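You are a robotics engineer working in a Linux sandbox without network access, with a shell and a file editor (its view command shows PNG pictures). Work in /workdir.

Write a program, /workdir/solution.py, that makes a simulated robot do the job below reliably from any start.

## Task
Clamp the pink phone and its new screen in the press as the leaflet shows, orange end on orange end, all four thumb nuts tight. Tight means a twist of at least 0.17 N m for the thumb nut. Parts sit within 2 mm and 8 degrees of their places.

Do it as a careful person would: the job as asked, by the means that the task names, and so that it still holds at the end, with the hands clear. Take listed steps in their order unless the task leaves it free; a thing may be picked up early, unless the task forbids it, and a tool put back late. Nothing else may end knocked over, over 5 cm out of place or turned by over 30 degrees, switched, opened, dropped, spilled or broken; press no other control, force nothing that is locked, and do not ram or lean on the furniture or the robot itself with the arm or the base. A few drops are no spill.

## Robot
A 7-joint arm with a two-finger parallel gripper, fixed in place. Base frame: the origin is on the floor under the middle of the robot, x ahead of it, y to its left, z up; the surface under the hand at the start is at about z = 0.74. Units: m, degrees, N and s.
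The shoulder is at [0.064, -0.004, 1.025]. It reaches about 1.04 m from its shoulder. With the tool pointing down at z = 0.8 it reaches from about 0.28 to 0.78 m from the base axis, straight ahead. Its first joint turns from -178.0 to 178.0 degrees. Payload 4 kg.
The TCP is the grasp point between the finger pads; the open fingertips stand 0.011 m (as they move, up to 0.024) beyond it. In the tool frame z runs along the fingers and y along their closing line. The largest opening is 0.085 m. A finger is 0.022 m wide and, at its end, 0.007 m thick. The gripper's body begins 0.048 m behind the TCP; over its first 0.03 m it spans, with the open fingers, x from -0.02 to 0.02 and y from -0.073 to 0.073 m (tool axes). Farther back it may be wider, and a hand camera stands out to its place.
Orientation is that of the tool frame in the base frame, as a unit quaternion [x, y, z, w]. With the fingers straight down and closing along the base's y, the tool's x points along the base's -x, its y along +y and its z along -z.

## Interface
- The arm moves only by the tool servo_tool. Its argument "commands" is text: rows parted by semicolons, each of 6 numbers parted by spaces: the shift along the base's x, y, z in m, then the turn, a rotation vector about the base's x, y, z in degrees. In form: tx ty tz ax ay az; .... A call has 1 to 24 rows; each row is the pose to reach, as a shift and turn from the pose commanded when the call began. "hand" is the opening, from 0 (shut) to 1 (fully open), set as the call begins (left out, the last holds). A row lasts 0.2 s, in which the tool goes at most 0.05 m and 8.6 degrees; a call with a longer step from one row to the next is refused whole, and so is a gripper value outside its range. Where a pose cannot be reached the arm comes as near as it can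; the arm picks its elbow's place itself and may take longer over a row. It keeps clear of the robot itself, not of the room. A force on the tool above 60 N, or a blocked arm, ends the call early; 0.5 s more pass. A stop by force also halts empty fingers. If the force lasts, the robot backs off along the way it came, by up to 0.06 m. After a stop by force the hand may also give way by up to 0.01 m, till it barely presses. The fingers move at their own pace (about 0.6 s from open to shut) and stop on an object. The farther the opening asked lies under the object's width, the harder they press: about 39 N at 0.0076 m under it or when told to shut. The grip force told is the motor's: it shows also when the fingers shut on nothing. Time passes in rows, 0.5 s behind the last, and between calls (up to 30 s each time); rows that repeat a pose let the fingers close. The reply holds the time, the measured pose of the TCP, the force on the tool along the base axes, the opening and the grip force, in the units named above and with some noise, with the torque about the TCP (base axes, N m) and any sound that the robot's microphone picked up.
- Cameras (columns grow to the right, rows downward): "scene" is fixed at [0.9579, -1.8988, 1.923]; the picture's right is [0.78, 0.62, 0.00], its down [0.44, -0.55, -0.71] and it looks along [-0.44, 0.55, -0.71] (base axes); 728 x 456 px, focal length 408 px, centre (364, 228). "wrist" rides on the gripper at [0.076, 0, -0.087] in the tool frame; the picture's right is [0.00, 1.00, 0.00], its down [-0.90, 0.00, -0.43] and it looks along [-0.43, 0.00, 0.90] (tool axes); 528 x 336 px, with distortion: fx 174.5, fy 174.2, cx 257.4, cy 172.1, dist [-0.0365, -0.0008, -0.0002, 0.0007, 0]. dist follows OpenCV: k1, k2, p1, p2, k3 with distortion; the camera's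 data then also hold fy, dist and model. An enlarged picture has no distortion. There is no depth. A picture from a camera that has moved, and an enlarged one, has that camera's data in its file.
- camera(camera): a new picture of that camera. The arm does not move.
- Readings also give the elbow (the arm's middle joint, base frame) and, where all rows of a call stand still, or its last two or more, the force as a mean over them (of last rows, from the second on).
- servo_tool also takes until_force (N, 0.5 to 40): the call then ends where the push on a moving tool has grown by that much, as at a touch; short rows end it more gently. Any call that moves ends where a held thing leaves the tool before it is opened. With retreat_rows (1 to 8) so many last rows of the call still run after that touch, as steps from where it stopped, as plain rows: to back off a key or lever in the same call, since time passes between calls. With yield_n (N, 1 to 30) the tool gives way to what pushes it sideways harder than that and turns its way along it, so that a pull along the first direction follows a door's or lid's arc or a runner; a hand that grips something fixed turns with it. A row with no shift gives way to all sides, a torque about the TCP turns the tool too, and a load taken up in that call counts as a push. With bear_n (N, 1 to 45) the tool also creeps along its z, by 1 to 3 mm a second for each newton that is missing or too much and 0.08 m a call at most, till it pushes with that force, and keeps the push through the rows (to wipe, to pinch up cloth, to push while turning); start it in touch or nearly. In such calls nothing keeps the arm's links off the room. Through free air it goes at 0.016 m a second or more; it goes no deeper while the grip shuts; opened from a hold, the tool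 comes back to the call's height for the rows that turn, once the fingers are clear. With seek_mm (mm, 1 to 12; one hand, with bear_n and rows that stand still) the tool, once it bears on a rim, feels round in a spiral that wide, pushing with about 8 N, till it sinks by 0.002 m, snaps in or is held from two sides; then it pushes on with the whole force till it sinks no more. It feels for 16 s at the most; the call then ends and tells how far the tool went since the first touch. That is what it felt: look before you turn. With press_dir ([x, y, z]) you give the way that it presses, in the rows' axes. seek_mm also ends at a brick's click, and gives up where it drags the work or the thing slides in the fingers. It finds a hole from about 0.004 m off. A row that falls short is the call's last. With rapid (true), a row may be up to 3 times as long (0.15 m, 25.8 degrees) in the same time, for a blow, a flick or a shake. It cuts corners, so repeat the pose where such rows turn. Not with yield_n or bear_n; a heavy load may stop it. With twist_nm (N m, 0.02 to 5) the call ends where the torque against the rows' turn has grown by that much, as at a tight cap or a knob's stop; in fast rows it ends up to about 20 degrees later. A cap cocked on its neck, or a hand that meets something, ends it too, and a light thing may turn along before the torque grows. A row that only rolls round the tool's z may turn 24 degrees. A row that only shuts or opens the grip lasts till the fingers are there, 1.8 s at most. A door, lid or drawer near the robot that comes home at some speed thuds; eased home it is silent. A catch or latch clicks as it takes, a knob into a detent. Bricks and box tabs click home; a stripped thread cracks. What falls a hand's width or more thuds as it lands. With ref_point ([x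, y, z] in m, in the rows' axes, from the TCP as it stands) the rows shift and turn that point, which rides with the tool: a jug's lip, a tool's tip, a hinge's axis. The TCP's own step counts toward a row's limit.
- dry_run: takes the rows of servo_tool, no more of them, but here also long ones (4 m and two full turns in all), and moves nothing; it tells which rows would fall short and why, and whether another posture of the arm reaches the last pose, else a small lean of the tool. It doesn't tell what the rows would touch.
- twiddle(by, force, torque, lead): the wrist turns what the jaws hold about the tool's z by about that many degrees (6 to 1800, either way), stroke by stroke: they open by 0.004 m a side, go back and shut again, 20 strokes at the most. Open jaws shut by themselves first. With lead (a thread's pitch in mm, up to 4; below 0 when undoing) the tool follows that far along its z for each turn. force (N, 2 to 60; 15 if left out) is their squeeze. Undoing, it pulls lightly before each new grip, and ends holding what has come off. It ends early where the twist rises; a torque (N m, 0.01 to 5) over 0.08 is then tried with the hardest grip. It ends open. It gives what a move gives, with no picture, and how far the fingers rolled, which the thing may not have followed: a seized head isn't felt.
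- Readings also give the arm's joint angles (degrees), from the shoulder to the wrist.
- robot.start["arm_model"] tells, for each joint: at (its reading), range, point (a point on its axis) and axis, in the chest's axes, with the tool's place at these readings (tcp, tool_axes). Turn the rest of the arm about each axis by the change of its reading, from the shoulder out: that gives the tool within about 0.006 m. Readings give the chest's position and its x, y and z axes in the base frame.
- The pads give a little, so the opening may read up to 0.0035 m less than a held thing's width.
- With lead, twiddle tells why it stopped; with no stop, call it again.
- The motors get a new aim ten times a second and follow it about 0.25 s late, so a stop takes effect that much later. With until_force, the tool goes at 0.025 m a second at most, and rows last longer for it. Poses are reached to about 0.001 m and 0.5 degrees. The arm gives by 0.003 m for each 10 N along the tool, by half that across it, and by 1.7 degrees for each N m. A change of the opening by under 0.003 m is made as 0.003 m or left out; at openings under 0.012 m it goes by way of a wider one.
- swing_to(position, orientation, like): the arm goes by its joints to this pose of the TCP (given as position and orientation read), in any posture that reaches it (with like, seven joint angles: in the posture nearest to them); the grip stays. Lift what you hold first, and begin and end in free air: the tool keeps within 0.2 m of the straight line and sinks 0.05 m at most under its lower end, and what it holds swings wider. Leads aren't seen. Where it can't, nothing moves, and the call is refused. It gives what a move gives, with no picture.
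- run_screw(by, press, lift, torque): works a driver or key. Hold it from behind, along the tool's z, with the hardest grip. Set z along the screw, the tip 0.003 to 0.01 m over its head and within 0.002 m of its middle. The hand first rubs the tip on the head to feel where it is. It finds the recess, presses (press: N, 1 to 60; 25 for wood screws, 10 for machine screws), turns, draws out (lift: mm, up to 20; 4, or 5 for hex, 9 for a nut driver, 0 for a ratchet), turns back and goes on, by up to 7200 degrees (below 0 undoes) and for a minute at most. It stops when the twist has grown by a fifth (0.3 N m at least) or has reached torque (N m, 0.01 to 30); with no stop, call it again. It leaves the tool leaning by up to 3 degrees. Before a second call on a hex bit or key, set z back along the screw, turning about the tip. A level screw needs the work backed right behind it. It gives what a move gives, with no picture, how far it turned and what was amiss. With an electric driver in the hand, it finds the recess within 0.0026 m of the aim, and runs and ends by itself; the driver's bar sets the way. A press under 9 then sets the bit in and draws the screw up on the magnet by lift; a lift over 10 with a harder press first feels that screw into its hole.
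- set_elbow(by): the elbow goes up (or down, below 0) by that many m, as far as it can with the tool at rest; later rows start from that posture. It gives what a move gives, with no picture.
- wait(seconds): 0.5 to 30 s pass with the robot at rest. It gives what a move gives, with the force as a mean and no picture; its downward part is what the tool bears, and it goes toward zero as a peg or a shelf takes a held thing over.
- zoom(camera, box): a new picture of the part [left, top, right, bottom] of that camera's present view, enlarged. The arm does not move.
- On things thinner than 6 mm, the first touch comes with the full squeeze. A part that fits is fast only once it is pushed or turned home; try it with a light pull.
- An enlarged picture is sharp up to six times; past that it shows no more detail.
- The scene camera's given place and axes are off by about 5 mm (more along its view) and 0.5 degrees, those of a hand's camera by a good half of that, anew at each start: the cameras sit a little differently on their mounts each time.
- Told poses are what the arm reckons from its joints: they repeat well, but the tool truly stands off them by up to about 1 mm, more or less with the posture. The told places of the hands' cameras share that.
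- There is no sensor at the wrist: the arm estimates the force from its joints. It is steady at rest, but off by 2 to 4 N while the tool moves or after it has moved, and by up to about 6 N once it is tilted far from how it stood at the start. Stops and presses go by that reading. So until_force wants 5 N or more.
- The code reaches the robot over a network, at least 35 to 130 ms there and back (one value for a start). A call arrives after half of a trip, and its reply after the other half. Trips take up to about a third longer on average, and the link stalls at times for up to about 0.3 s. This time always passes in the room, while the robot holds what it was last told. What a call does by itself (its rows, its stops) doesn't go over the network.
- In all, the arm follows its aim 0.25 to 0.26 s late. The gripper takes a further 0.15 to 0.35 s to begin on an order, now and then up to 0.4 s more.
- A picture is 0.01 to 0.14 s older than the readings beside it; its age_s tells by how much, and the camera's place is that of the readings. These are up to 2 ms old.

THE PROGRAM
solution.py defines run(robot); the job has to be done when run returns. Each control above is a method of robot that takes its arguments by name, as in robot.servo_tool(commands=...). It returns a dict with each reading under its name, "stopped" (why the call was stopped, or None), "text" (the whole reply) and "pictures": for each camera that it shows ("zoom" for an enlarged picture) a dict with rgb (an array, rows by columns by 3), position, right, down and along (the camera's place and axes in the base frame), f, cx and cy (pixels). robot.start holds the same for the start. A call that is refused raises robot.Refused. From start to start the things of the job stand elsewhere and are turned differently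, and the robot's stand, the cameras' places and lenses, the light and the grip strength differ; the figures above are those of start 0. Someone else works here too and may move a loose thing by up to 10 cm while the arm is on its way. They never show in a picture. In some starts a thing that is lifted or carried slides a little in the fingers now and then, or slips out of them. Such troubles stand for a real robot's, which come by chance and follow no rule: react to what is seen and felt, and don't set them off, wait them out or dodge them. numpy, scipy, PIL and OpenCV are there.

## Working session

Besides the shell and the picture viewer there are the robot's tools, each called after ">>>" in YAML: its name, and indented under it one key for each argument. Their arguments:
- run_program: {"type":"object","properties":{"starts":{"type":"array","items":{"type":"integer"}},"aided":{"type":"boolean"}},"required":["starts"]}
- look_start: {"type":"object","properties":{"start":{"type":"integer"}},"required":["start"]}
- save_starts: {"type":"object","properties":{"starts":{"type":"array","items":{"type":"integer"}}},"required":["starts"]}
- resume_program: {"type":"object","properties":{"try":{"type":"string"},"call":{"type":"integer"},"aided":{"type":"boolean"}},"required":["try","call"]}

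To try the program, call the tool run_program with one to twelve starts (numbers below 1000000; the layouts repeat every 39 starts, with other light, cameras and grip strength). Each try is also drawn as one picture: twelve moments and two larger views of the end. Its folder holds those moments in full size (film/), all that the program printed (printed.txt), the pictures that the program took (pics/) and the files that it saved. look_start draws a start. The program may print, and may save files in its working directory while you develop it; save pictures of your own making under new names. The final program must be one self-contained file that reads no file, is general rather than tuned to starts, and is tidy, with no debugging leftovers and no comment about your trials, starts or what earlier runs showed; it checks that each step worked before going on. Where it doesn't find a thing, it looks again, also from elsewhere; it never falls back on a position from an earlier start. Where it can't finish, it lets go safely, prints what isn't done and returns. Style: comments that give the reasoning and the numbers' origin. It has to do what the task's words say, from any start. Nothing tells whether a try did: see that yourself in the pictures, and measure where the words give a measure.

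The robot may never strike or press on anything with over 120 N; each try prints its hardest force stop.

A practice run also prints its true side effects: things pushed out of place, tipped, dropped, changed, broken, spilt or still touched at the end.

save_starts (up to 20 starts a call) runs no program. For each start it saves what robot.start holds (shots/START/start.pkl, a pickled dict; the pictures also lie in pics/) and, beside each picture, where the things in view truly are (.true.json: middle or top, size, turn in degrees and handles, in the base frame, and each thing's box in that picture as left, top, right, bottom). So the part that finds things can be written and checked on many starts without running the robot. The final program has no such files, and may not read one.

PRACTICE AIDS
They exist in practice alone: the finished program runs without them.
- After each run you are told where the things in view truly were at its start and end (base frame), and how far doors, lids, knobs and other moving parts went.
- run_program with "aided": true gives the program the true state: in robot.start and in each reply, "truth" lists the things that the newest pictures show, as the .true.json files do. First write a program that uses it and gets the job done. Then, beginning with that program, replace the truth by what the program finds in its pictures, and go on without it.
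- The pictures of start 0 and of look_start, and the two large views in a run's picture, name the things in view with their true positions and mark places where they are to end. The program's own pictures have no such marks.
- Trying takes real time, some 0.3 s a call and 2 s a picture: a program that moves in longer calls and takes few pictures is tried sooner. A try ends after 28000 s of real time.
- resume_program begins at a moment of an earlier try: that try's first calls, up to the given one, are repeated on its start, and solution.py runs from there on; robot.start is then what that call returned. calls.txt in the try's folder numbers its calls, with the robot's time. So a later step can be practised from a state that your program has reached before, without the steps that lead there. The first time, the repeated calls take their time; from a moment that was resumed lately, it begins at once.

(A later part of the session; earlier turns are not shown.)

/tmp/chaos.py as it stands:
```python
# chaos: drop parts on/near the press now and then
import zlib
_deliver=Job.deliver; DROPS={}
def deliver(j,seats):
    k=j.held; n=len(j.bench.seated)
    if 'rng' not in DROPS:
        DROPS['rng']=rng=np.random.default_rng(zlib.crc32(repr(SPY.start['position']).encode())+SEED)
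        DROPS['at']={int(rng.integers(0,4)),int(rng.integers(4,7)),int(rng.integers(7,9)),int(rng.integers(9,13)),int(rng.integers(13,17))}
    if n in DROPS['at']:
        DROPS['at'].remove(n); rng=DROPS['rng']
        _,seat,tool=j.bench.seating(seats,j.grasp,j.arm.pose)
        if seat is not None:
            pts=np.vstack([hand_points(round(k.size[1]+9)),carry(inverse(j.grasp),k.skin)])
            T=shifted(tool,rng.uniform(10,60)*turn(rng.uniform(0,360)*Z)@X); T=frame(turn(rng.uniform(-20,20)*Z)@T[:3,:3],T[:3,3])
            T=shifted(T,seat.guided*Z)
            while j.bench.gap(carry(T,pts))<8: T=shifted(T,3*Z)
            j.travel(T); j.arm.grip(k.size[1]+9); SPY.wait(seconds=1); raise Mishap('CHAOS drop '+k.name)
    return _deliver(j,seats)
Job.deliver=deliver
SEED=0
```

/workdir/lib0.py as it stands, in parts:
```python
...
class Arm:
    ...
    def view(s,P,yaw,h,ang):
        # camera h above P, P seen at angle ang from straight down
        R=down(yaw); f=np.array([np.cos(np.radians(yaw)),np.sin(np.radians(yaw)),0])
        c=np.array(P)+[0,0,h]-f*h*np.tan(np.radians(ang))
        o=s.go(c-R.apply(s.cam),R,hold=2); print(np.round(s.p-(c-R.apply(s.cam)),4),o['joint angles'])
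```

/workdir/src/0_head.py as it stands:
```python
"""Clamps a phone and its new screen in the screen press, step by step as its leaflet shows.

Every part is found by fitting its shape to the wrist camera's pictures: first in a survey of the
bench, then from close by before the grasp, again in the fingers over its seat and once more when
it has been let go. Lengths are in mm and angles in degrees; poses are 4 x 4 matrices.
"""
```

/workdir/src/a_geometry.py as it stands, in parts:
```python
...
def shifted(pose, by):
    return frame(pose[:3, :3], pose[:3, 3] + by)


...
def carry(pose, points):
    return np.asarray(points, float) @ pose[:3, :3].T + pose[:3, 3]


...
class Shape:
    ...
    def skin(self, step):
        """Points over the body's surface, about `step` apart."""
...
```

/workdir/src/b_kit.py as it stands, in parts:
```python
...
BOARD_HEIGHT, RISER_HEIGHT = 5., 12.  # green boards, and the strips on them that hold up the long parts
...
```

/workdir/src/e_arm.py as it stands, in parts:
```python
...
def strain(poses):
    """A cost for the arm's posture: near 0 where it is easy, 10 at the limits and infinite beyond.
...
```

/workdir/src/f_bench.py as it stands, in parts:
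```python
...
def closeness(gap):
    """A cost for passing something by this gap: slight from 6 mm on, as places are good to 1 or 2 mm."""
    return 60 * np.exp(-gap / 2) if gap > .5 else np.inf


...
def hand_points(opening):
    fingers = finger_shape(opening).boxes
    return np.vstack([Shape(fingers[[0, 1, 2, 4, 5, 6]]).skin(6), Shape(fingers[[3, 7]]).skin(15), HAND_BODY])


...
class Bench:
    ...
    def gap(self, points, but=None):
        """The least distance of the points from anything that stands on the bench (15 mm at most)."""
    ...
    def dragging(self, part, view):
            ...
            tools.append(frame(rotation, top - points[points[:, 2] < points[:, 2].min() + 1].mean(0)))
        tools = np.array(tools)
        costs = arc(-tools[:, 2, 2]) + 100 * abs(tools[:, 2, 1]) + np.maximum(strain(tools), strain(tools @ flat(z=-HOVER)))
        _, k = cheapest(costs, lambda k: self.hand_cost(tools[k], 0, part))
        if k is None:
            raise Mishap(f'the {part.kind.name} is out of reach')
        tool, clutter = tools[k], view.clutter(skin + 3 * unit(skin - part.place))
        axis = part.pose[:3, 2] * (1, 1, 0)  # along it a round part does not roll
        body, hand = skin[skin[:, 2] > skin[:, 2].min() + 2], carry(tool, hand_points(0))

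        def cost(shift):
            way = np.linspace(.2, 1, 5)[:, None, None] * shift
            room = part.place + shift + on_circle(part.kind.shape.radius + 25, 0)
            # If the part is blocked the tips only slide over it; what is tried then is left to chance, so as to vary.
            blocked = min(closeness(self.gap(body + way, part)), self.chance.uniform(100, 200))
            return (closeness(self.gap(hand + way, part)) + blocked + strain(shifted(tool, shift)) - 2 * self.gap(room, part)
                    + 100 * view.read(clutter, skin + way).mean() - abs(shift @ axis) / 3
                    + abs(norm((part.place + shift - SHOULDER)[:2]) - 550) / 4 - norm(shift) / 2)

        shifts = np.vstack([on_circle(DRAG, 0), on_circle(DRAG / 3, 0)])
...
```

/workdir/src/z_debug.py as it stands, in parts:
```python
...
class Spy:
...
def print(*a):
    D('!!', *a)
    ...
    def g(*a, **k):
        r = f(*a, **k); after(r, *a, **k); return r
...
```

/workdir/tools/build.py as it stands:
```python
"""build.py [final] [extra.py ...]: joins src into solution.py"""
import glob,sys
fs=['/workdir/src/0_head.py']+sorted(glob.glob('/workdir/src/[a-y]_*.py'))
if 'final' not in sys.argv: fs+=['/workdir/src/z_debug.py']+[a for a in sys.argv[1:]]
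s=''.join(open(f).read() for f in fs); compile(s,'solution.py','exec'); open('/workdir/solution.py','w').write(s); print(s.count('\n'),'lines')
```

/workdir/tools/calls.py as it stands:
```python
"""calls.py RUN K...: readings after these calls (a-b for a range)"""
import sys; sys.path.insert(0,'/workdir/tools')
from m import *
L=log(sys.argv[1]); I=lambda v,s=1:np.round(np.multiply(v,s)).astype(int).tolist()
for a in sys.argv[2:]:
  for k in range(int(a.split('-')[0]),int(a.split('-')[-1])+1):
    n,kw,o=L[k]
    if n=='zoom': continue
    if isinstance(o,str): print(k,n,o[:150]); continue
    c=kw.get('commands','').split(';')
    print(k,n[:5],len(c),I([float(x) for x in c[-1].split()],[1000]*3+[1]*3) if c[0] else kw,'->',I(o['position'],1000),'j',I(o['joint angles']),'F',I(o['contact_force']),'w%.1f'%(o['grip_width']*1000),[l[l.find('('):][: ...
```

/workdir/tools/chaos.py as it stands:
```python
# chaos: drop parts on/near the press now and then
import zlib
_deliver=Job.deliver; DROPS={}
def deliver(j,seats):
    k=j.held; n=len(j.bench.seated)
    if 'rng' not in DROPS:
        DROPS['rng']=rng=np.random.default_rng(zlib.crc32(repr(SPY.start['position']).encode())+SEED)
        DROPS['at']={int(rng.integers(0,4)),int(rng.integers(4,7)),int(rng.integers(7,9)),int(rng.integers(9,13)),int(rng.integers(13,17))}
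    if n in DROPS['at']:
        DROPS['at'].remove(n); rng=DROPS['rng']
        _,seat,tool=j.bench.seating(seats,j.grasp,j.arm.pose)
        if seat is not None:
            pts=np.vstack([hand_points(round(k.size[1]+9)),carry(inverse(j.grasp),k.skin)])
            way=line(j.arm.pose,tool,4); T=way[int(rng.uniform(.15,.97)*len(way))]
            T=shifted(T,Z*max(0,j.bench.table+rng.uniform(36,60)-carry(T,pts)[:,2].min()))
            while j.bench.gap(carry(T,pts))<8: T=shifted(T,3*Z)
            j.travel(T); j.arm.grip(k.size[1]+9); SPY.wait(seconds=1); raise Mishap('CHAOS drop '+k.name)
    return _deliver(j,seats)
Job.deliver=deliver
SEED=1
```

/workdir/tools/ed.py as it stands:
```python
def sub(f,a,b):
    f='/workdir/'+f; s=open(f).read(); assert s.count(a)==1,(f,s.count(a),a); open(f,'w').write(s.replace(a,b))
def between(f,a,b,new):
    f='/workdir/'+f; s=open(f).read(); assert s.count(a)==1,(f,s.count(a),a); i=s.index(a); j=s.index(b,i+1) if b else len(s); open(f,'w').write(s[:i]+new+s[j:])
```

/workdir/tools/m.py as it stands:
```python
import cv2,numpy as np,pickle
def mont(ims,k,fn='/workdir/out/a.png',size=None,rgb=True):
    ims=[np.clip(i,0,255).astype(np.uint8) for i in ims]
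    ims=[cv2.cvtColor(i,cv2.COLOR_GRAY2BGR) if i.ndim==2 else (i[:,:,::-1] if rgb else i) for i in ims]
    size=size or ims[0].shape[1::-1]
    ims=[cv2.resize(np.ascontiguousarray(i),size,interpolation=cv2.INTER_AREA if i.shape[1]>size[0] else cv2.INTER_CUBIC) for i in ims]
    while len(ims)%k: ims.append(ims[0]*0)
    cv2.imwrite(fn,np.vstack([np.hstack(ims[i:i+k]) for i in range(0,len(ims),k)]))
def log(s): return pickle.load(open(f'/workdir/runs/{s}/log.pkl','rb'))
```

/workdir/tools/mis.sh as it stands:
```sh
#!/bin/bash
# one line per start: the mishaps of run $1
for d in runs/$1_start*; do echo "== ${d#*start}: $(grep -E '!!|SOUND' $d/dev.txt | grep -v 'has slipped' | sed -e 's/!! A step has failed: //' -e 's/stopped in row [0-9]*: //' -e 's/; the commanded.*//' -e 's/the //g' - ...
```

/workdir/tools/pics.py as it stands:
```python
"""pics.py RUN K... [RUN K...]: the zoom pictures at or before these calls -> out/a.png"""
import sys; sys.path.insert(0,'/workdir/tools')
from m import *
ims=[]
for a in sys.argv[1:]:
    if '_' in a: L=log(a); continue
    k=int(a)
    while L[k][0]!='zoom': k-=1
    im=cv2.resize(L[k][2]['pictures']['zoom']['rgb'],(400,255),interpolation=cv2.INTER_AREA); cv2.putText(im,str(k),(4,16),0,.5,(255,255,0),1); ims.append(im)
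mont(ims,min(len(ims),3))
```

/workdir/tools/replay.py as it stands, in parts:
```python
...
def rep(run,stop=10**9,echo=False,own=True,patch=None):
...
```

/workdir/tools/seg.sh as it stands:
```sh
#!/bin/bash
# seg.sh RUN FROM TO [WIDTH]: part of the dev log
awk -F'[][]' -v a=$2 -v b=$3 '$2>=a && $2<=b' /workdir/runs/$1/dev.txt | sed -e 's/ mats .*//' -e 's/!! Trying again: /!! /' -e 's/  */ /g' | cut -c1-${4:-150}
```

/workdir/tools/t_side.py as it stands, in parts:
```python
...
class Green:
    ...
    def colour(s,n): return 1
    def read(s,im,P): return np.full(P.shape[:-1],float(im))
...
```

>>> run_program:
  starts: [58,59,60,62,66,50]
  aided: true

```text
start 58: the program ran to its end; ended at 1517 s after 470 calls; force stops 0; side effects: none; picture: runs/033_start58/film.png
truly, at the start (base frame, m): corner block middle [0.443, 0.301, 0.749], turned 83.0 degrees; corner block middle [0.693, 0.271, 0.749], turned 91.0 degrees; corner block middle [0.368, -0.033, 0.749], turned -71.0 degrees; corner block middle [0.522, 0.066, 0.754], turned 82.0 degrees; open pink phone middle [0.461, 0.505, 0.755], turned -91.0 degrees; new glass screen middle [0.556, 0.503, 0.753], turned -91.0 degrees; pressure plate middle [0.651, 0.501, 0.757], turned -91.0 degrees; clamp bar middle [0.63, 0.052, 0.756], turned -90.0 degrees; clamp bar middle [0.685, 0.052, 0.756], turned -90.0 degrees; spring buffer middle [0.4, 0.318, 0.745], turned -143.0 degrees; spring buffer middle [0.484, 0.209, 0.745], turned -125.0 degrees; spring buffer middle [0.462, 0.038, 0.75], turned 59.0 degrees; thumb nut middle [0.447, 0.365, 0.747], turned 2.0 degrees; thumb nut middle [0.442, 0.229, 0.747], turned -73.0 degrees; thumb nut middle [0.464, -0.051, 0.752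], turned 117.0 degrees; thumb nut middle [0.517, -0.061, 0.749], turned 100.0 degrees
truly, at the end (base frame, m): corner block middle [0.617, 0.205, 0.764], turned -91.0 degrees; corner block middle [0.553, 0.335, 0.764], turned 90.0 degrees; corner block middle [0.553, 0.205, 0.764], turned -180.0 degrees; corner block middle [0.617, 0.335, 0.764], turned 0.0 degrees; pressure plate middle [0.585, 0.27, 0.774], turned -91.0 degrees; clamp bar middle [0.586, 0.307, 0.783], turned 180.0 degrees; clamp bar middle [0.585, 0.234, 0.783], turned 180.0 degrees; spring buffer middle [0.539, 0.234, 0.792], turned 175.0 degrees; thumb nut middle [0.632, 0.306, 0.804], turned 123.0 degrees; thumb nut middle [0.632, 0.234, 0.804], turned 49.0 degrees; thumb nut middle [0.538, 0.234, 0.804], turned -126.0 degrees; thumb nut middle [0.538, 0.306, 0.804], turned -132.0 degrees; screen press base middle [0.585, 0.27, 0.772], turned -90.0 degrees; clamp parts board middle [0.565, 0.052, 0.746], turned -90.0 degrees; press leaflet middle [0.84, 0.273, 0.873], turned -90.0 degrees; screen parts board middle [0.556, 0.503, 0.746], turned -91.0 degrees
cpu 128 mishaps 15 []

start 59: the program ran to its end; ended at 1622 s after 523 calls; force stops 0; side effects: none; picture: runs/033_start59/film.png
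truly, at the start (base frame, m): corner block middle [0.611, 0.187, 0.754], turned 150.0 degrees; corner block middle [0.332, 0.367, 0.749], turned -143.0 degrees; corner block middle [0.73, 0.29, 0.753], turned -15.0 degrees; corner block middle [0.422, 0.339, 0.749], turned -142.0 degrees; open pink phone middle [0.203, 0.527, 0.755], turned -49.0 degrees; new glass screen middle [0.275, 0.59, 0.753], turned -49.0 degrees; pressure plate middle [0.347, 0.652, 0.757], turned -49.0 degrees; clamp bar middle [0.621, 0.341, 0.756], turned -45.0 degrees; clamp bar middle [0.66, 0.38, 0.756], turned -45.0 degrees; spring buffer middle [0.283, 0.392, 0.745], turned 107.0 degrees; spring buffer middle [0.392, 0.36, 0.745], turned -43.0 degrees; spring buffer middle [0.493, 0.272, 0.75], turned -6.0 degrees; thumb nut middle [0.559, 0.212, 0.752], turned 70.0 degrees; thumb nut middle [0.796, 0.445, 0.747], turned -1.0 degrees; thumb nut middle [0.678, 0.251, 0.752], turned -22.0 degrees; screen press base middle [0.435, 0.463, 0.772], turned -45.0 degrees
truly, at the end (base frame, m): corner block middle [0.411, 0.532, 0.764], turned 46.0 degrees; corner block middle [0.366, 0.486, 0.764], turned 135.0 degrees; corner block middle [0.503, 0.44, 0.764], turned -46.0 degrees; corner block middle [0.458, 0.395, 0.764], turned -136.0 degrees; pressure plate middle [0.435, 0.464, 0.774], turned -45.0 degrees; clamp bar middle [0.46, 0.438, 0.783], turned -135.0 degrees; clamp bar middle [0.41, 0.49, 0.783], turned 45.0 degrees; spring buffer middle [0.427, 0.404, 0.792], turned -158.0 degrees; spring buffer middle [0.377, 0.456, 0.792], turned -8.0 degrees; thumb nut middle [0.376, 0.455, 0.804], turned -88.0 degrees; thumb nut middle [0.442, 0.522, 0.804], turned 180.0 degrees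; thumb nut middle [0.493, 0.471, 0.804], turned 82.0 degrees; thumb nut middle [0.427, 0.405, 0.804], turned 98.0 degrees; screen press base middle [0.435, 0.463, 0.772], turned -45.0 degrees; clamp parts board middle [0.575, 0.295, 0.746], turned -45.0 degrees; screen parts board middle [0.275, 0.59, 0.746], turned -49.0 degrees
cpu 158 mishaps 19 []

start 60: the program ran to its end; ended at 1531 s after 502 calls; force stops 0; side effects: none; picture: runs/033_start60/film.png
truly, at the start (base frame, m): corner block middle [0.401, 0.256, 0.749], turned -45.0 degrees; corner block middle [0.41, 0.2, 0.749], turned -175.0 degrees; corner block middle [0.428, 0.11, 0.749], turned -120.0 degrees; corner block middle [0.728, 0.183, 0.754], turned -36.0 degrees; open pink phone middle [0.237, 0.429, 0.755], turned -40.0 degrees; new glass screen middle [0.298, 0.502, 0.753], turned -40.0 degrees; pressure plate middle [0.358, 0.575, 0.757], turned -40.0 degrees; clamp bar middle [0.656, 0.235, 0.756], turned -45.0 degrees; clamp bar middle [0.695, 0.274, 0.756], turned -45.0 degrees; spring buffer middle [0.595, 0.231, 0.75], turned -148.0 degrees; spring buffer middle [0.316, 0.276, 0.745], turned 96.0 degrees; spring buffer middle [0.583, 0.174, 0.75], turned 83.0 degrees; spring buffer middle [0.481, 0.084, 0.745], turned 161.0 degrees; thumb nut middle [0.633, 0.165, 0.752], turned 60.0 degrees; thumb nut middle [0.355, 0.231, 0.747], turned 59.0 degrees; thumb nut middle [0.571, 0.082, 0.752], turned 122.0 degrees
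truly, at the end (base frame, m): corner block middle [0.494, 0.289, 0.764], turned -138.0 degrees; corner block middle [0.446, 0.426, 0.764], turned 47.0 degrees; corner block middle [0.539, 0.334, 0.764], turned -46.0 degrees; corner block middle [0.401, 0.38, 0.764], turned 134.0 degrees; pressure plate middle [0.47, 0.357, 0.774], turned -45.0 degrees; clamp bar middle [0.495, 0.332, 0.783], turned 45.0 degrees; clamp bar middle [0.445, 0.382, 0.783], turned 46.0 degrees; spring buffer middle [0.462, 0.298, 0.792], turned 176.0 degrees; thumb nut middle [0.477, 0.416, 0.804], turned -180.0 degrees; thumb nut middle [0.528, 0.365, 0.804], turned 159.0 degrees; thumb nut middle [0.411, 0.349, 0.804], turned -118.0 degrees; thumb nut middle [0.462, 0.298, 0.804], turned 42.0 degrees; screen press base middle [0.47, 0.357, 0.772], turned -45.0 degrees; clamp parts board middle [0.628, 0.16, 0.746], turned -41.0 degrees; press leaflet middle [0.625, 0.553, 0.873], turned -44.0 degrees; screen parts board middle [0.298, 0.502, 0.746], turned -40.0 degrees
cpu 163 mishaps 18 []

start 62: the program ran to its end; ended at 1528 s after 490 calls; force stops 0; side effects: none; picture: runs/033_start62/film.png
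truly, at the start (base frame, m): corner block middle [0.433, 0.198, 0.749], turned 37.0 degrees; corner block middle [0.659, 0.131, 0.754], turned 109.0 degrees; corner block middle [0.488, 0.169, 0.754], turned 145.0 degrees; open pink phone middle [0.251, 0.463, 0.755], turned -43.0 degrees; new glass screen middle [0.316, 0.532, 0.753], turned -43.0 degrees; pressure plate middle [0.382, 0.601, 0.757], turned -43.0 degrees; clamp bar middle [0.671, 0.243, 0.756], turned -44.0 degrees; clamp bar middle [0.71, 0.283, 0.756], turned -44.0 degrees; thumb nut middle [0.555, 0.492, 0.747], turned -92.0 degrees; thumb nut middle [0.363, 0.394, 0.747], turned 86.0 degrees; thumb nut middle [0.652, 0.371, 0.752], turned -158.0 degrees; thumb nut middle [0.63, 0.084, 0.752], turned -101.0 degrees; board cleaner bottle middle [-0.115, 0.469, 1.034], turned 45.0 degrees; boxed screen middle [-0.299, 0.313, 0.984], turned 46.0 degrees; boxed screen middle [-0.299, 0.313, 0.96], turned 44.0 degrees; screen parts board middle [0.316, 0.532, 0.746], turned -43.0 degrees
truly, at the end (base frame, m): corner block middle [0.528, 0.324, 0.764], turned -135.0 degrees; corner block middle [0.482, 0.461, 0.764], turned 47.0 degrees; corner block middle [0.437, 0.416, 0.764], turned 135.0 degrees; corner block middle [0.574, 0.369, 0.764], turned -45.0 degrees; open pink phone middle [0.506, 0.393, 0.762], turned -45.0 degrees; new glass screen middle [0.506, 0.393, 0.767], turned -46.0 degrees; pressure plate middle [0.506, 0.393, 0.774], turned -45.0 degrees; clamp bar middle [0.53, 0.367, 0.783], turned 45.0 degrees; clamp bar middle [0.481, 0.418, 0.783], turned 45.0 degrees; spring buffer middle [0.446, 0.385, 0.792], turned -65.0 degrees; spring buffer middle [0.498, 0.334, 0.792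], turned -49.0 degrees; thumb nut middle [0.564, 0.4, 0.804], turned 19.0 degrees; thumb nut middle [0.446, 0.385, 0.804], turned -57.0 degrees; thumb nut middle [0.497, 0.334, 0.804], turned 6.0 degrees; thumb nut middle [0.513, 0.451, 0.804], turned 12.0 degrees; screen press base middle [0.505, 0.393, 0.772], turned -45.0 degrees
cpu 113 mishaps 15 []

start 66: the program ran to its end; ended at 1499 s after 483 calls; force stops 0; side effects: none; picture: runs/033_start66/film.png
truly, at the start (base frame, m): corner block middle [0.286, 0.264, 0.749], turned 94.0 degrees; corner block middle [0.59, 0.079, 0.752], turned -132.0 degrees; corner block middle [0.55, 0.323, 0.754], turned -14.0 degrees; corner block middle [0.511, 0.2, 0.754], turned 13.0 degrees; open pink phone middle [0.173, 0.408, 0.755], turned -47.0 degrees; new glass screen middle [0.242, 0.473, 0.753], turned -47.0 degrees; pressure plate middle [0.311, 0.539, 0.757], turned -47.0 degrees; clamp bar middle [0.585, 0.235, 0.756], turned -45.0 degrees; clamp bar middle [0.624, 0.274, 0.756], turned -45.0 degrees; spring buffer middle [0.236, 0.297, 0.745], turned 85.0 degrees; spring buffer middle [0.418, 0.075, 0.745], turned 38.0 degrees; spring buffer middle [0.509, -0.042, 0.745], turned -96.0 degrees; spring buffer middle [0.73, 0.219, 0.745], turned 31.0 degrees; thumb nut middle [0.467, 0.042, 0.75], turned 171.0 degrees; thumb nut middle [0.376, 0.149, 0.752], turned 157.0 degrees; thumb nut middle [0.338, 0.187, 0.747], turned -20.0 degrees
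truly, at the end (base frame, m): corner block middle [0.331, 0.38, 0.764], turned 136.0 degrees; corner block middle [0.423, 0.289, 0.764], turned -135.0 degrees; corner block middle [0.468, 0.334, 0.764], turned -46.0 degrees; open pink phone middle [0.4, 0.358, 0.762], turned -45.0 degrees; new glass screen middle [0.4, 0.358, 0.767], turned -45.0 degrees; pressure plate middle [0.4, 0.358, 0.774], turned -45.0 degrees; clamp bar middle [0.426, 0.332, 0.783], turned 45.0 degrees; clamp bar middle [0.374, 0.383, 0.783], turned 45.0 degrees; spring buffer middle [0.392, 0.299, 0.792], turned 18.0 degrees; thumb nut middle [0.392, 0.299, 0.804], turned -93.0 degrees; thumb nut middle [0.341, 0.349, 0.804], turned -84.0 degrees; thumb nut middle [0.407, 0.416, 0.804], turned -114.0 degrees; screen press base middle [0.399, 0.357, 0.772], turned -45.0 degrees; clamp parts board middle [0.54, 0.189, 0.746], turned -45.0 degrees; screen parts board middle [0.242, 0.474, 0.746], turned -47.0 degrees; press leaflet middle [0.595, 0.521, 0.873], turned -45.0 degrees
cpu 131 mishaps 15 []

start 50: the program ran to its end; ended at 1533 s after 502 calls; force stops 0; side effects: none; picture: runs/033_start50/film.png
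truly, at the start (base frame, m): corner block middle [0.544, 0.365, 0.749], turned 122.0 degrees; corner block middle [0.553, 0.111, 0.754], turned 96.0 degrees; corner block middle [0.577, 0.322, 0.752], turned -151.0 degrees; corner block middle [0.39, 0.224, 0.749], turned 20.0 degrees; open pink phone middle [0.205, 0.397, 0.755], turned -45.0 degrees; new glass screen middle [0.272, 0.463, 0.753], turned -45.0 degrees; pressure plate middle [0.34, 0.53, 0.757], turned -45.0 degrees; clamp bar middle [0.621, 0.2, 0.756], turned -45.0 degrees; clamp bar middle [0.66, 0.239, 0.756], turned -45.0 degrees; spring buffer middle [0.531, 0.062, 0.75], turned 178.0 degrees; spring buffer middle [0.344, 0.197, 0.745], turned -31.0 degrees; spring buffer middle [0.453, 0.01, 0.745], turned -81.0 degrees; spring buffer middle [0.548, 0.284, 0.748], turned -45.0 degrees; thumb nut middle [0.374, 0.157, 0.747], turned 114.0 degrees; thumb nut middle [0.743, 0.243, 0.747], turned 116.0 degrees; thumb nut middle [0.535, -0.046, 0.747], turned 58.0 degrees
truly, at the end (base frame, m): corner block middle [0.411, 0.39, 0.764], turned 45.0 degrees; corner block middle [0.366, 0.345, 0.764], turned 133.0 degrees; corner block middle [0.503, 0.299, 0.764], turned -47.0 degrees; corner block middle [0.458, 0.253, 0.764], turned -134.0 degrees; new glass screen middle [0.434, 0.321, 0.767], turned -45.0 degrees; pressure plate middle [0.435, 0.322, 0.774], turned -45.0 degrees; clamp bar middle [0.41, 0.348, 0.783], turned -135.0 degrees; clamp bar middle [0.461, 0.297, 0.783], turned 45.0 degrees; spring buffer middle [0.427, 0.264, 0.792], turned 179.0 degrees; thumb nut middle [0.442, 0.38, 0.804], turned -142.0 degrees; thumb nut middle [0.376, 0.314, 0.804], turned -158.0 degrees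; thumb nut middle [0.493, 0.33, 0.804], turned 176.0 degrees; thumb nut middle [0.427, 0.263, 0.804], turned 50.0 degrees; screen press base middle [0.435, 0.322, 0.772], turned -45.0 degrees; clamp parts board middle [0.568, 0.146, 0.746], turned -42.0 degrees; press leaflet middle [0.614, 0.501, 0.873], turned -45.0 degrees
cpu 123 mishaps 16 []
```

```bash
cd /workdir; tools/mis.sh 033 50
```

```text
== 50: [88] DROP block [103] block dragged [118] block restaged [198] DROP plate [246] DROP bar [277] DROP buffer [385] nut restaged [416] DROP nut [433] nut restaged [449] nut restaged [481] nut restaged 
== 58: [70] DROP block [86] block restaged [100] block restaged [178] DROP screen [228] DROP bar [244] bar dragged [256] held thing left tool [319] DROP buffer [445] DROP nut 
== 59: [69] missed block [72] block gone [121] DROP block [139] block restaged [152] block restaged [181] DROP phone [197] phone restaged [272] DROP bar [354] DROP buffer [368] buffer dragged [383] buffer restaged [398] buffer restaged [427] nut restaged [458] DROP nut 
== 60: [91] DROP block [100] block gone [148] DROP phone [229] DROP bar [244] bar dragged [266] buffer gone [280] DROP buffer [320] buffer gone [378] nut gone [384] nut gone [418] DROP nut [445] nut gone [481] nut restaged 
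== 62: [71] DROP block [87] block restaged [99] block restaged [198] DROP plate [245] DROP bar [292] DROP buffer [377] DROP nut [395] nut restaged [410] nut restaged [469] nut restaged 
== 66: [88] DROP block [104] block restaged [119] block restaged [132] block restaged [195] DROP screen [209] missed screen [252] DROP bar [333] DROP buffer [403] DROP nut [462] nut restaged 
```

```bash
cd /workdir && python3 tools/calls.py 033_start60 236-247; python3 tools/calls.py 033_start50 96-104; python3 tools/pics.py 033_start60 232 239 247 033_start50 92 98 106; tools/seg.sh 033_start60 229 250 160
```

```text
237 servo 6 [7, 5, 127, 3, -4, 0] -> [491, 256, 984] j [26, 26, -7, 85, 3, 64, -2] F [0, 0, 1] w27.2 
239 servo 2 [0, 0, 0, 0, 0, 0] -> [491, 256, 983] j [26, 26, -7, 85, 3, 64, -2] F [0, 0, 1] w27.2 
240 servo 6 [58, 35, -151, -3, 4, 14] -> [550, 291, 832] j [27, 47, -7, 76, 6, 57, 10] F [0, 0, 0] w0.0 
241 servo 24 [0, 0, -64, 0, 0, 0] -> [549, 292, 772] j [27, 52, -7, 78, 7, 50, 10] F [0, 0, 3] w0.0 
242 servo 20 [-16, -78, 0, 0, 0, 0] -> [534, 213, 772] j [19, 47, -8, 90, 8, 43, 15] F [0, 4, 4] w0.0 
243 servo 2 [0, 0, 30, 0, 0, 0] -> [534, 212, 800] j [19, 45, -8, 90, 8, 46, 15] F [0, 1, 0] w0.0 
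244 servo 2 [0, 1, 2, 0, 0, 0] -> [534, 214, 802] j [19, 44, -8, 89, 7, 47, 15] F [0, 0, 0] w0.0 
245 servo 2 [0, 0, 0, 0, 0, 0] -> [534, 214, 802] j [19, 44, -8, 89, 7, 47, 15] F [0, 0, 0] w0.0 
246 servo 7 [-62, -29, 175, 3, -4, -21] -> [472, 185, 977] j [21, 20, -4, 96, 2, 59, -2] F [0, 0, 0] w40.0 
96 servo 6 [7, 5, 123, 2, -5, 0] -> [588, 281, 990] j [28, 38, 1, 62, 0, 75, 0] F [0, -1, 0] w32.6 
98 servo 2 [0, 0, 0, 0, 0, 0] -> [588, 281, 989] j [28, 38, 1, 62, 0, 75, 0] F [0, -1, 0] w32.6 
99 servo 8 [60, 32, -145, 0, 5, -43] -> [648, 312, 844] j [31, 59, 10, 46, -9, 74, -39] F [0, 0, 1] w0.0 
100 servo 23 [0, 0, -65, 0, 0, 0] -> [649, 312, 789] j [31, 63, 10, 50, -9, 68, -38] F [1, -2, 1] w0.0 
101 servo 20 [-74, 31, 0, 0, 0, 0] -> [576, 343, 787] j [38, 56, 10, 65, -9, 59, -43] F [0, 0, 4] w0.0 
102 servo 2 [0, 0, 30, 0, 0, 0] -> [574, 343, 815] j [38, 54, 10, 64, -9, 62, -43] F [1, -1, 0] w0.0 
103 servo 2 [2, 0, 2, 0, 0, 0] -> [576, 343, 817] j [38, 54, 10, 64, -9, 63, -43] F [0, -3, 1] w0.0 
104 servo 2 [0, 0, 0, 0, 0, 0] -> [576, 343, 817] j [38, 54, 10, 64, -9, 63, -43] F [0, -3, 1] w0.0 
[229] !! A step has failed: CHAOS drop clamp bar.
[229] !! The clamp bar has slipped out.
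[233] stock [(pbar,85,104,8)]
[236] locate clamp bar 1 0.83 raw z 0.00 tilt 15.43 err [1.3 0.2 2. ] tilt 15/0
[244] !! A step has failed: the clamp bar could not be gripped where it lay.
[247] stock [(pbar,95,138,-49)]
[250] locate clamp bar 1 0.96 raw z 0.20 tilt 2.96 err [-0.4 -0.3 -0.4] tilt 0/0
```

View /workdir/out/a.png

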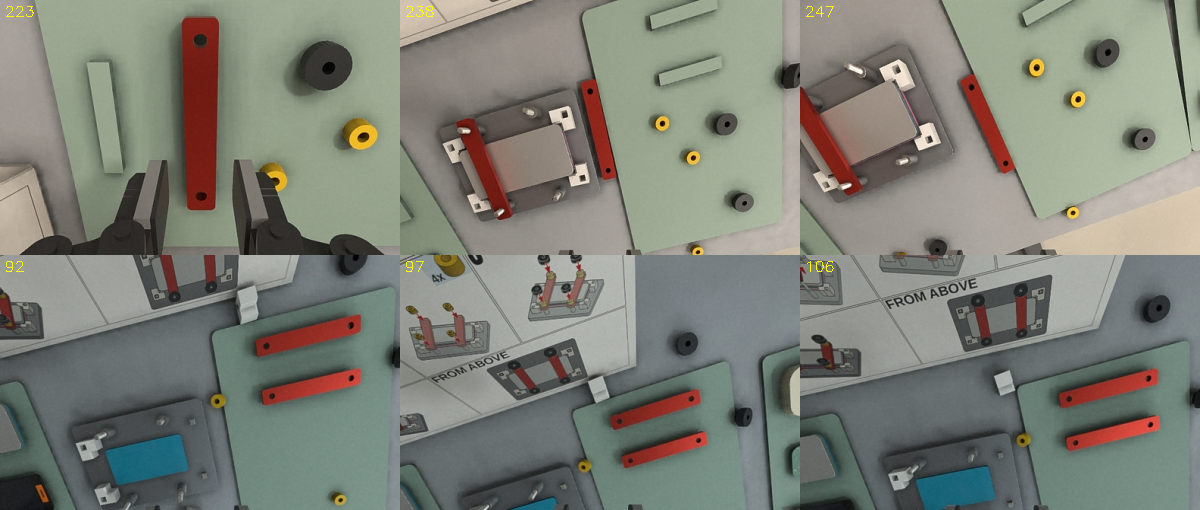

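```bash
cd /workdir && python3 - <<'E'
exec(open('tools/ed.py').read())
sub('src/f_bench.py', '''        body, hand = skin[skin[:, 2] > skin[:, 2].min() + 2], carry(tool, hand_points(0))
''', '''        body, hand = skin[skin[:, 2] > skin[:, 2].min() + 2], carry(tool, hand_points(0))
        foot = skin[skin[:, 2] < skin[:, 2].min() + 3]
        beside = foot[:, 2].min() < self.table + BOARD_HEIGHT / 2  # the boards lie loose, so it might shove one
''')
sub('src/f_bench.py', '''            return (closeness(self.gap(hand + way, part)) + blocked + strain(shifted(tool, shift)) - 2 * self.gap(room, part)
''', '''            shoving = 200 * beside * view.read(view.colour('green'), foot + way).max(1).mean()
            return (closeness(self.gap(hand + way, part)) + blocked + shoving
                    + strain(shifted(tool, shift)) - 2 * self.gap(room, part)
''')
E
python3 tools/build.py tools/chaos.py; python3 - <<'E'
import sys; sys.path.insert(0,'tools')
from replay import rep
import numpy as np
def patch(g):
    B=g['Bench']; f=B.dragging
    def h(b,p,v):
        t,s=f(b,p,v); print(p.kind.name,np.round(s),np.round(s@b.press[:3,:3])); return t,s
    B.dragging=h
rep('033_start60',242,own=False,patch=patch); rep('033_start50',101,own=False,patch=patch)
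E
```

```text
1864 lines
clamp bar [-57. -57.   0.] [ -0. -80.   0.]
corner block [ 57. -57.   0.] [80.  0.  0.]
```

```bash
cd /workdir && cat src/a_geometry.py; cat tools/build.py; awk 'length>120{c++} length>130{print FILENAME": "FNR": "length} END{print c}' src/[0a-g]_*.py; python3 -m pyflakes --version 2>&1 | head -1
```

```text
import re
from contextlib import contextmanager, suppress
from copy import copy
from functools import lru_cache

import cv2
import numpy as np
from scipy.spatial.transform import Rotation

X, Y, Z = np.eye(3)


# ---------------------------------------------------------------- poses

def frame(rotation=np.eye(3), place=(0, 0, 0)):
    pose = np.eye(4)
    pose[:3, :3], pose[:3, 3] = rotation, place
    return pose


def turn(vector):
    return Rotation.from_rotvec(vector, degrees=True).as_matrix()


def rotvec(rotation):
    return Rotation.from_matrix(rotation).as_rotvec(degrees=True)


def flat(x=0., y=0., z=0., yaw=0.):
    return frame(turn(yaw * Z), (x, y, z))


def shifted(pose, by):
    return frame(pose[:3, :3], pose[:3, 3] + by)


def inverse(pose):
    return frame(pose[:3, :3].T, -pose[:3, :3].T @ pose[:3, 3])


def carry(pose, points):
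    return np.asarray(points, float) @ pose[:3, :3].T + pose[:3, 3]


def norm(vectors):
    return np.linalg.norm(vectors, axis=-1)


def unit(vectors):
    return vectors / np.maximum(norm(vectors), 1e-9)[..., None]


def arc(cosine):
    return np.degrees(np.arccos(np.clip(cosine, -1, 1)))


def bearing(vector):
    return np.degrees(np.arctan2(vector[..., 1], vector[..., 0]))


def grid(xs, ys=(0,), zs=(0,)):
    return np.stack(np.meshgrid(xs, ys, zs, indexing='ij'), -1).reshape(-1, 3).astype(float)


def span(half, step):
    """Evenly spaced values over -half..half, with 0 among them."""
    return np.arange(-round(half / step), round(half / step) + 1) * step


# ---------------------------------------------------------------- shapes

def outline(hx, hy, radius=0., at=(0, 0)):
    """Anticlockwise rounded rectangle; a circle where the radius equals both half sizes."""
    points = []
    for quarter, corner in enumerate(((1, 1), (-1, 1), (-1, -1), (1, -1))):
        angle = np.radians(90 * quarter + np.linspace(0, 90, 9))
        points.append(np.multiply(corner, (hx - radius, hy - radius))
                      + radius * np.c_[np.cos(angle), np.sin(angle)])
    points = np.vstack(points)
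    return points[norm(points - np.roll(points, 1, 0)) > 1e-6] + at


def circle(radius, at=(0, 0)):
    return outline(radius, radius, radius, at)


def loft(step, *levels):
    """Samples along the edges of a body drawn through (outline, z) levels.

    A row holds a point, the edge's direction, the normals of the two faces that meet
    there and the length it stands for.
    """
    rings = np.array([np.c_[line, np.full(len(line), z)] for line, z in levels])
    along, rise = np.roll(rings, -1, 1) - rings, np.diff(rings, axis=0)
    walls = unit(np.cross(along[:-1], rise))
    cap = np.broadcast_to(Z, (1,) + rings.shape[1:])
    edges = np.concatenate([
        np.concatenate([rings, along, np.concatenate([-cap, walls]), np.concatenate([walls, cap])], 2),
        np.concatenate([rings[:-1], rise, walls, np.roll(walls, 1, 1)], 2)]).reshape(-1, 12)
    rows = []
    for edge in edges:
        length = norm(edge[3:6])
        count = int(np.ceil(length / step))
        rows += [np.r_[edge[:3] + edge[3:6] * (k + .5) / count, edge[3:6] / length, edge[6:], length / count]
                 for k in range(count)]
    return np.array(rows)


class Shape:
    """A body as rounded boxes (x, y, z, half sizes, corner radius) and as the edges it shows."""

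    def __init__(self, boxes, edges=()):
        self.boxes = np.array(boxes, float)
        self.radius = (norm(self.boxes[:, :3]) + norm(self.boxes[:, 3:6])).max()
        if len(edges):
            self.edges = np.vstack(edges)
            self.sharp = (self.edges[:, 6:9] * self.edges[:, 9:12]).sum(1) < .85

    def distance(self, points):
        """Signed distance of points from the body, below 0 inside."""
        least = np.inf
        for box in self.boxes:
            beyond = np.abs(points - box[:3]) - box[3:6]
            x, y = beyond[..., 0] + box[6], beyond[..., 1] + box[6]
            side = np.hypot(np.maximum(x, 0), np.maximum(y, 0)) + np.minimum(np.maximum(x, y), 0) - box[6]
            z = beyond[..., 2]
            least = np.minimum(least, np.hypot(np.maximum(side, 0), np.maximum(z, 0))
                               + np.minimum(np.maximum(side, z), 0))
        return least

    def skin(self, step):
        """Points over the body's surface, about `step` apart."""
        points = []
        for box in self.boxes:
            cube = grid(*(np.linspace(-1, 1, 1 + int(np.ceil(2 * half / step))) for half in box[3:6]))
            cube = cube[np.abs(cube).max(1) == 1] * box[3:6]
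            over = np.maximum(np.abs(cube[:, :2]) - box[3:5] + box[6], 0)
            cube[:, :2] -= np.sign(cube[:, :2]) * unit(over) * np.maximum(norm(over) - box[6], 0)[:, None]
            points.append(cube + box[:3])
        return np.vstack(points)

    def seen_from(self, eye):
        """Points, directions and weights of the edges that show from `eye`.

        A fold between two faces in view counts half, as both may be lit alike, and less where
        one is seen edge-on, as it then falls together with the outline.
        """
        ray = unit(eye - self.edges[:, :3])
        first, second = ((self.edges[:, k:k + 3] * ray).sum(1) for k in (6, 9))
        fold = self.sharp * np.clip(2.5 * np.minimum(first, second), 0, .5)
        weight = self.edges[:, 12] * np.maximum((first > 0) != (second > 0), fold)
        edges, ray, weight = self.edges[weight > 0], ray[weight > 0], weight[weight > 0]
        steps = np.arange(1.5, min(self.radius, 50) + 2, 3)[:, None, None]
        clear = self.distance(edges[:, :3] + steps * ray).min(0) > -.3
        return edges[clear, :3], edges[clear, 3:6], weight[clear]


def mark(line, z, worth=1., step=2.):
    """Edges of a hole's rim or a coloured patch on the top (z > 0) or the underside of a body."""
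    edges = loft(step, (line, z), (line, z + 1))
    edges = edges[edges[:, 2] == z]
    edges[:, 6:9], edges[:, 9:12], edges[:, 12] = Z, -Z, edges[:, 12] * worth
    return edges


def prism(hx, hy, radius, height, holes=(), patches=(), step=2.):
    """A hole is short but tells a round part's lean better than its outline does, so it counts double."""
    line, z = outline(hx, hy, radius), height / 2
    return Shape([(0, 0, 0, hx, hy, z, radius)],
                 [loft(step, (line, -z), (line, z))] + [mark(hole, end, 2) for hole in holes for end in (z, -z)]
                 + [mark(patch, z, step=step) for patch in patches])
"""build.py [final] [extra.py ...]: joins src into solution.py"""
import glob,sys
fs=['/workdir/src/0_head.py']+sorted(glob.glob('/workdir/src/[a-y]_*.py'))
if 'final' not in sys.argv: fs+=['/workdir/src/z_debug.py']+[a for a in sys.argv[1:]]
s=''.join(open(f).read() for f in fs); compile(s,'solution.py','exec'); open('/workdir/solution.py','w').write(s); print(s.count('\n'),'lines')
src/g_job.py: 317: 134
23
python3.13: No module named pyflakes
```

```bash
cd /workdir && awk 'length>120{print FILENAME":"FNR": "$0}' src/[0a-g]_*.py | sed 's/^src.//'; python3 - <<'E'
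import re,glob
s=''.join(open(f).read() for f in sorted(glob.glob('/workdir/src/[0a-g]_*.py')))
for n in set(re.findall(r'(?:def|class) (\w+)',s))|set(re.findall(r'^([A-Z_]+)\b',s,re.M)):
    if len(re.findall(r'\b'+n+r'\b',s))<2: print('unused',n)
E
```

```text
b_kit.py:42:                  [loft(2, (wheel, -3), (wheel, 7)), loft(2, (collar, -7), (collar, -3)), mark(hole, 7, 2), mark(hole, -7, 2)])
b_kit.py:87: BUFFER = Kind('buffer', prism(8, 8, 8, 10, [circle(3.3)]), (16, 16, 10), [('yellow', on_circle(5.7, 5))], bite=2, spin=0)
c_vision.py:20:         self.rgb, light = (cv2.GaussianBlur(image, (0, 0), np.clip(self.focal / 600, .9, 1.4)) for image in (raw, raw ** 2))
c_vision.py:135:         merit = peaks(strength) * np.sqrt(strength[:, 1:-1]) * np.exp(-(inner / reach) ** 2) * (abs(inner) <= reach + .5)
c_vision.py:259:     return Fit(pose, found @ weights / weights.sum(), (found - .45) @ weights / len(views) - 2 * stiffness[:3] @ moved[:3] ** 2)
d_finding.py:25:         return leans + [turn(lean * turn(way * Z) @ X) for lean in range(50, 181, 16) if tumbled for way in range(0, 360, 15)]
e_arm.py:52:     return [frame(attitude(heading + t * (last_heading - heading), lean + t * (last_lean - lean)), start[:3, 3] + t * shift)
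e_arm.py:104:         rows = [np.r_[(pose[:3, 3] - self.pose[:3, 3]) / 1000, rotvec(pose[:3, :3] @ self.pose[:3, :3].T)] for pose in poses]
e_arm.py:160:         """Ways close to the base, or with the wrist stretched, may leave the shoulder or the forearm turned half round."""
f_bench.py:180:                         self.gap([carry(pose, points) for pose in poses[k:k + 6]]) > needed for k in range(0, len(poses), 6)):
f_bench.py:195:                     costs.append(arc(-ray[2]) + abs(lean) / 3 + 60 * (farther - 1) + arc(-turn(way * Z)[:, 0] @ now[:3, 0]) / 20)
f_bench.py:230:             costs += 50 * np.exp(-(norm(tools[:, :3, 2] - missed[:3, 2]) + norm(np.cross(tools[:, :3, 1], missed[:3, 1]))) / .4)
f_bench.py:243:             """Fingertips should neither reach into the table or a board nor come down where the picture is not plain."""
f_bench.py:264:         costs = arc(-tools[:, 2, 2]) + 100 * abs(tools[:, 2, 1]) + np.maximum(strain(tools), strain(tools @ flat(z=-HOVER)))
g_job.py:94:         views = [self.visit(press[:3, 3], *((280, -5) if way % 90 else (200, 20)), 85, yaw + way) for way in range(180, 361, 45)]
g_job.py:96:         press = search(views[2], PRESS, [press @ flat(yaw=by) for by in span(4, 2)], grid(span(12, 2), span(12, 2)), 2)[0]
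g_job.py:139:                 seen += spot_fallen(view, kind, bench.table, bench.built()) if tumbled else spot(view, kind, bench.table)
g_job.py:143:                         and all(norm((part.place - pose[:3, 3])[:2]) > .8 * kind.size[1] for part in bench.stock(kind))):
g_job.py:175:             on_press = PRESS.distance(carry(inverse(self.bench.press), part.place)) < 0  # it was taken to lie on the bench
g_job.py:191:         """Gets a part out of an awkward place. The pads stick better than the bench, so a light press takes it along."""
g_job.py:264:         # A faint edge may make a wrong pose seem a little better; a true slide shows plainly, the more the longer it is.
g_job.py:317:             for guess in search(view, PRESS, [bench.press @ flat(yaw=by) for by in span(44, 2)], grid(span(110, 2), span(110, 2)), 2):
g_job.py:351:         if seat.kind is NUT:  # it goes 1.5 mm onto the tip; if it seems too high, a light pull tells whether it has caught
```

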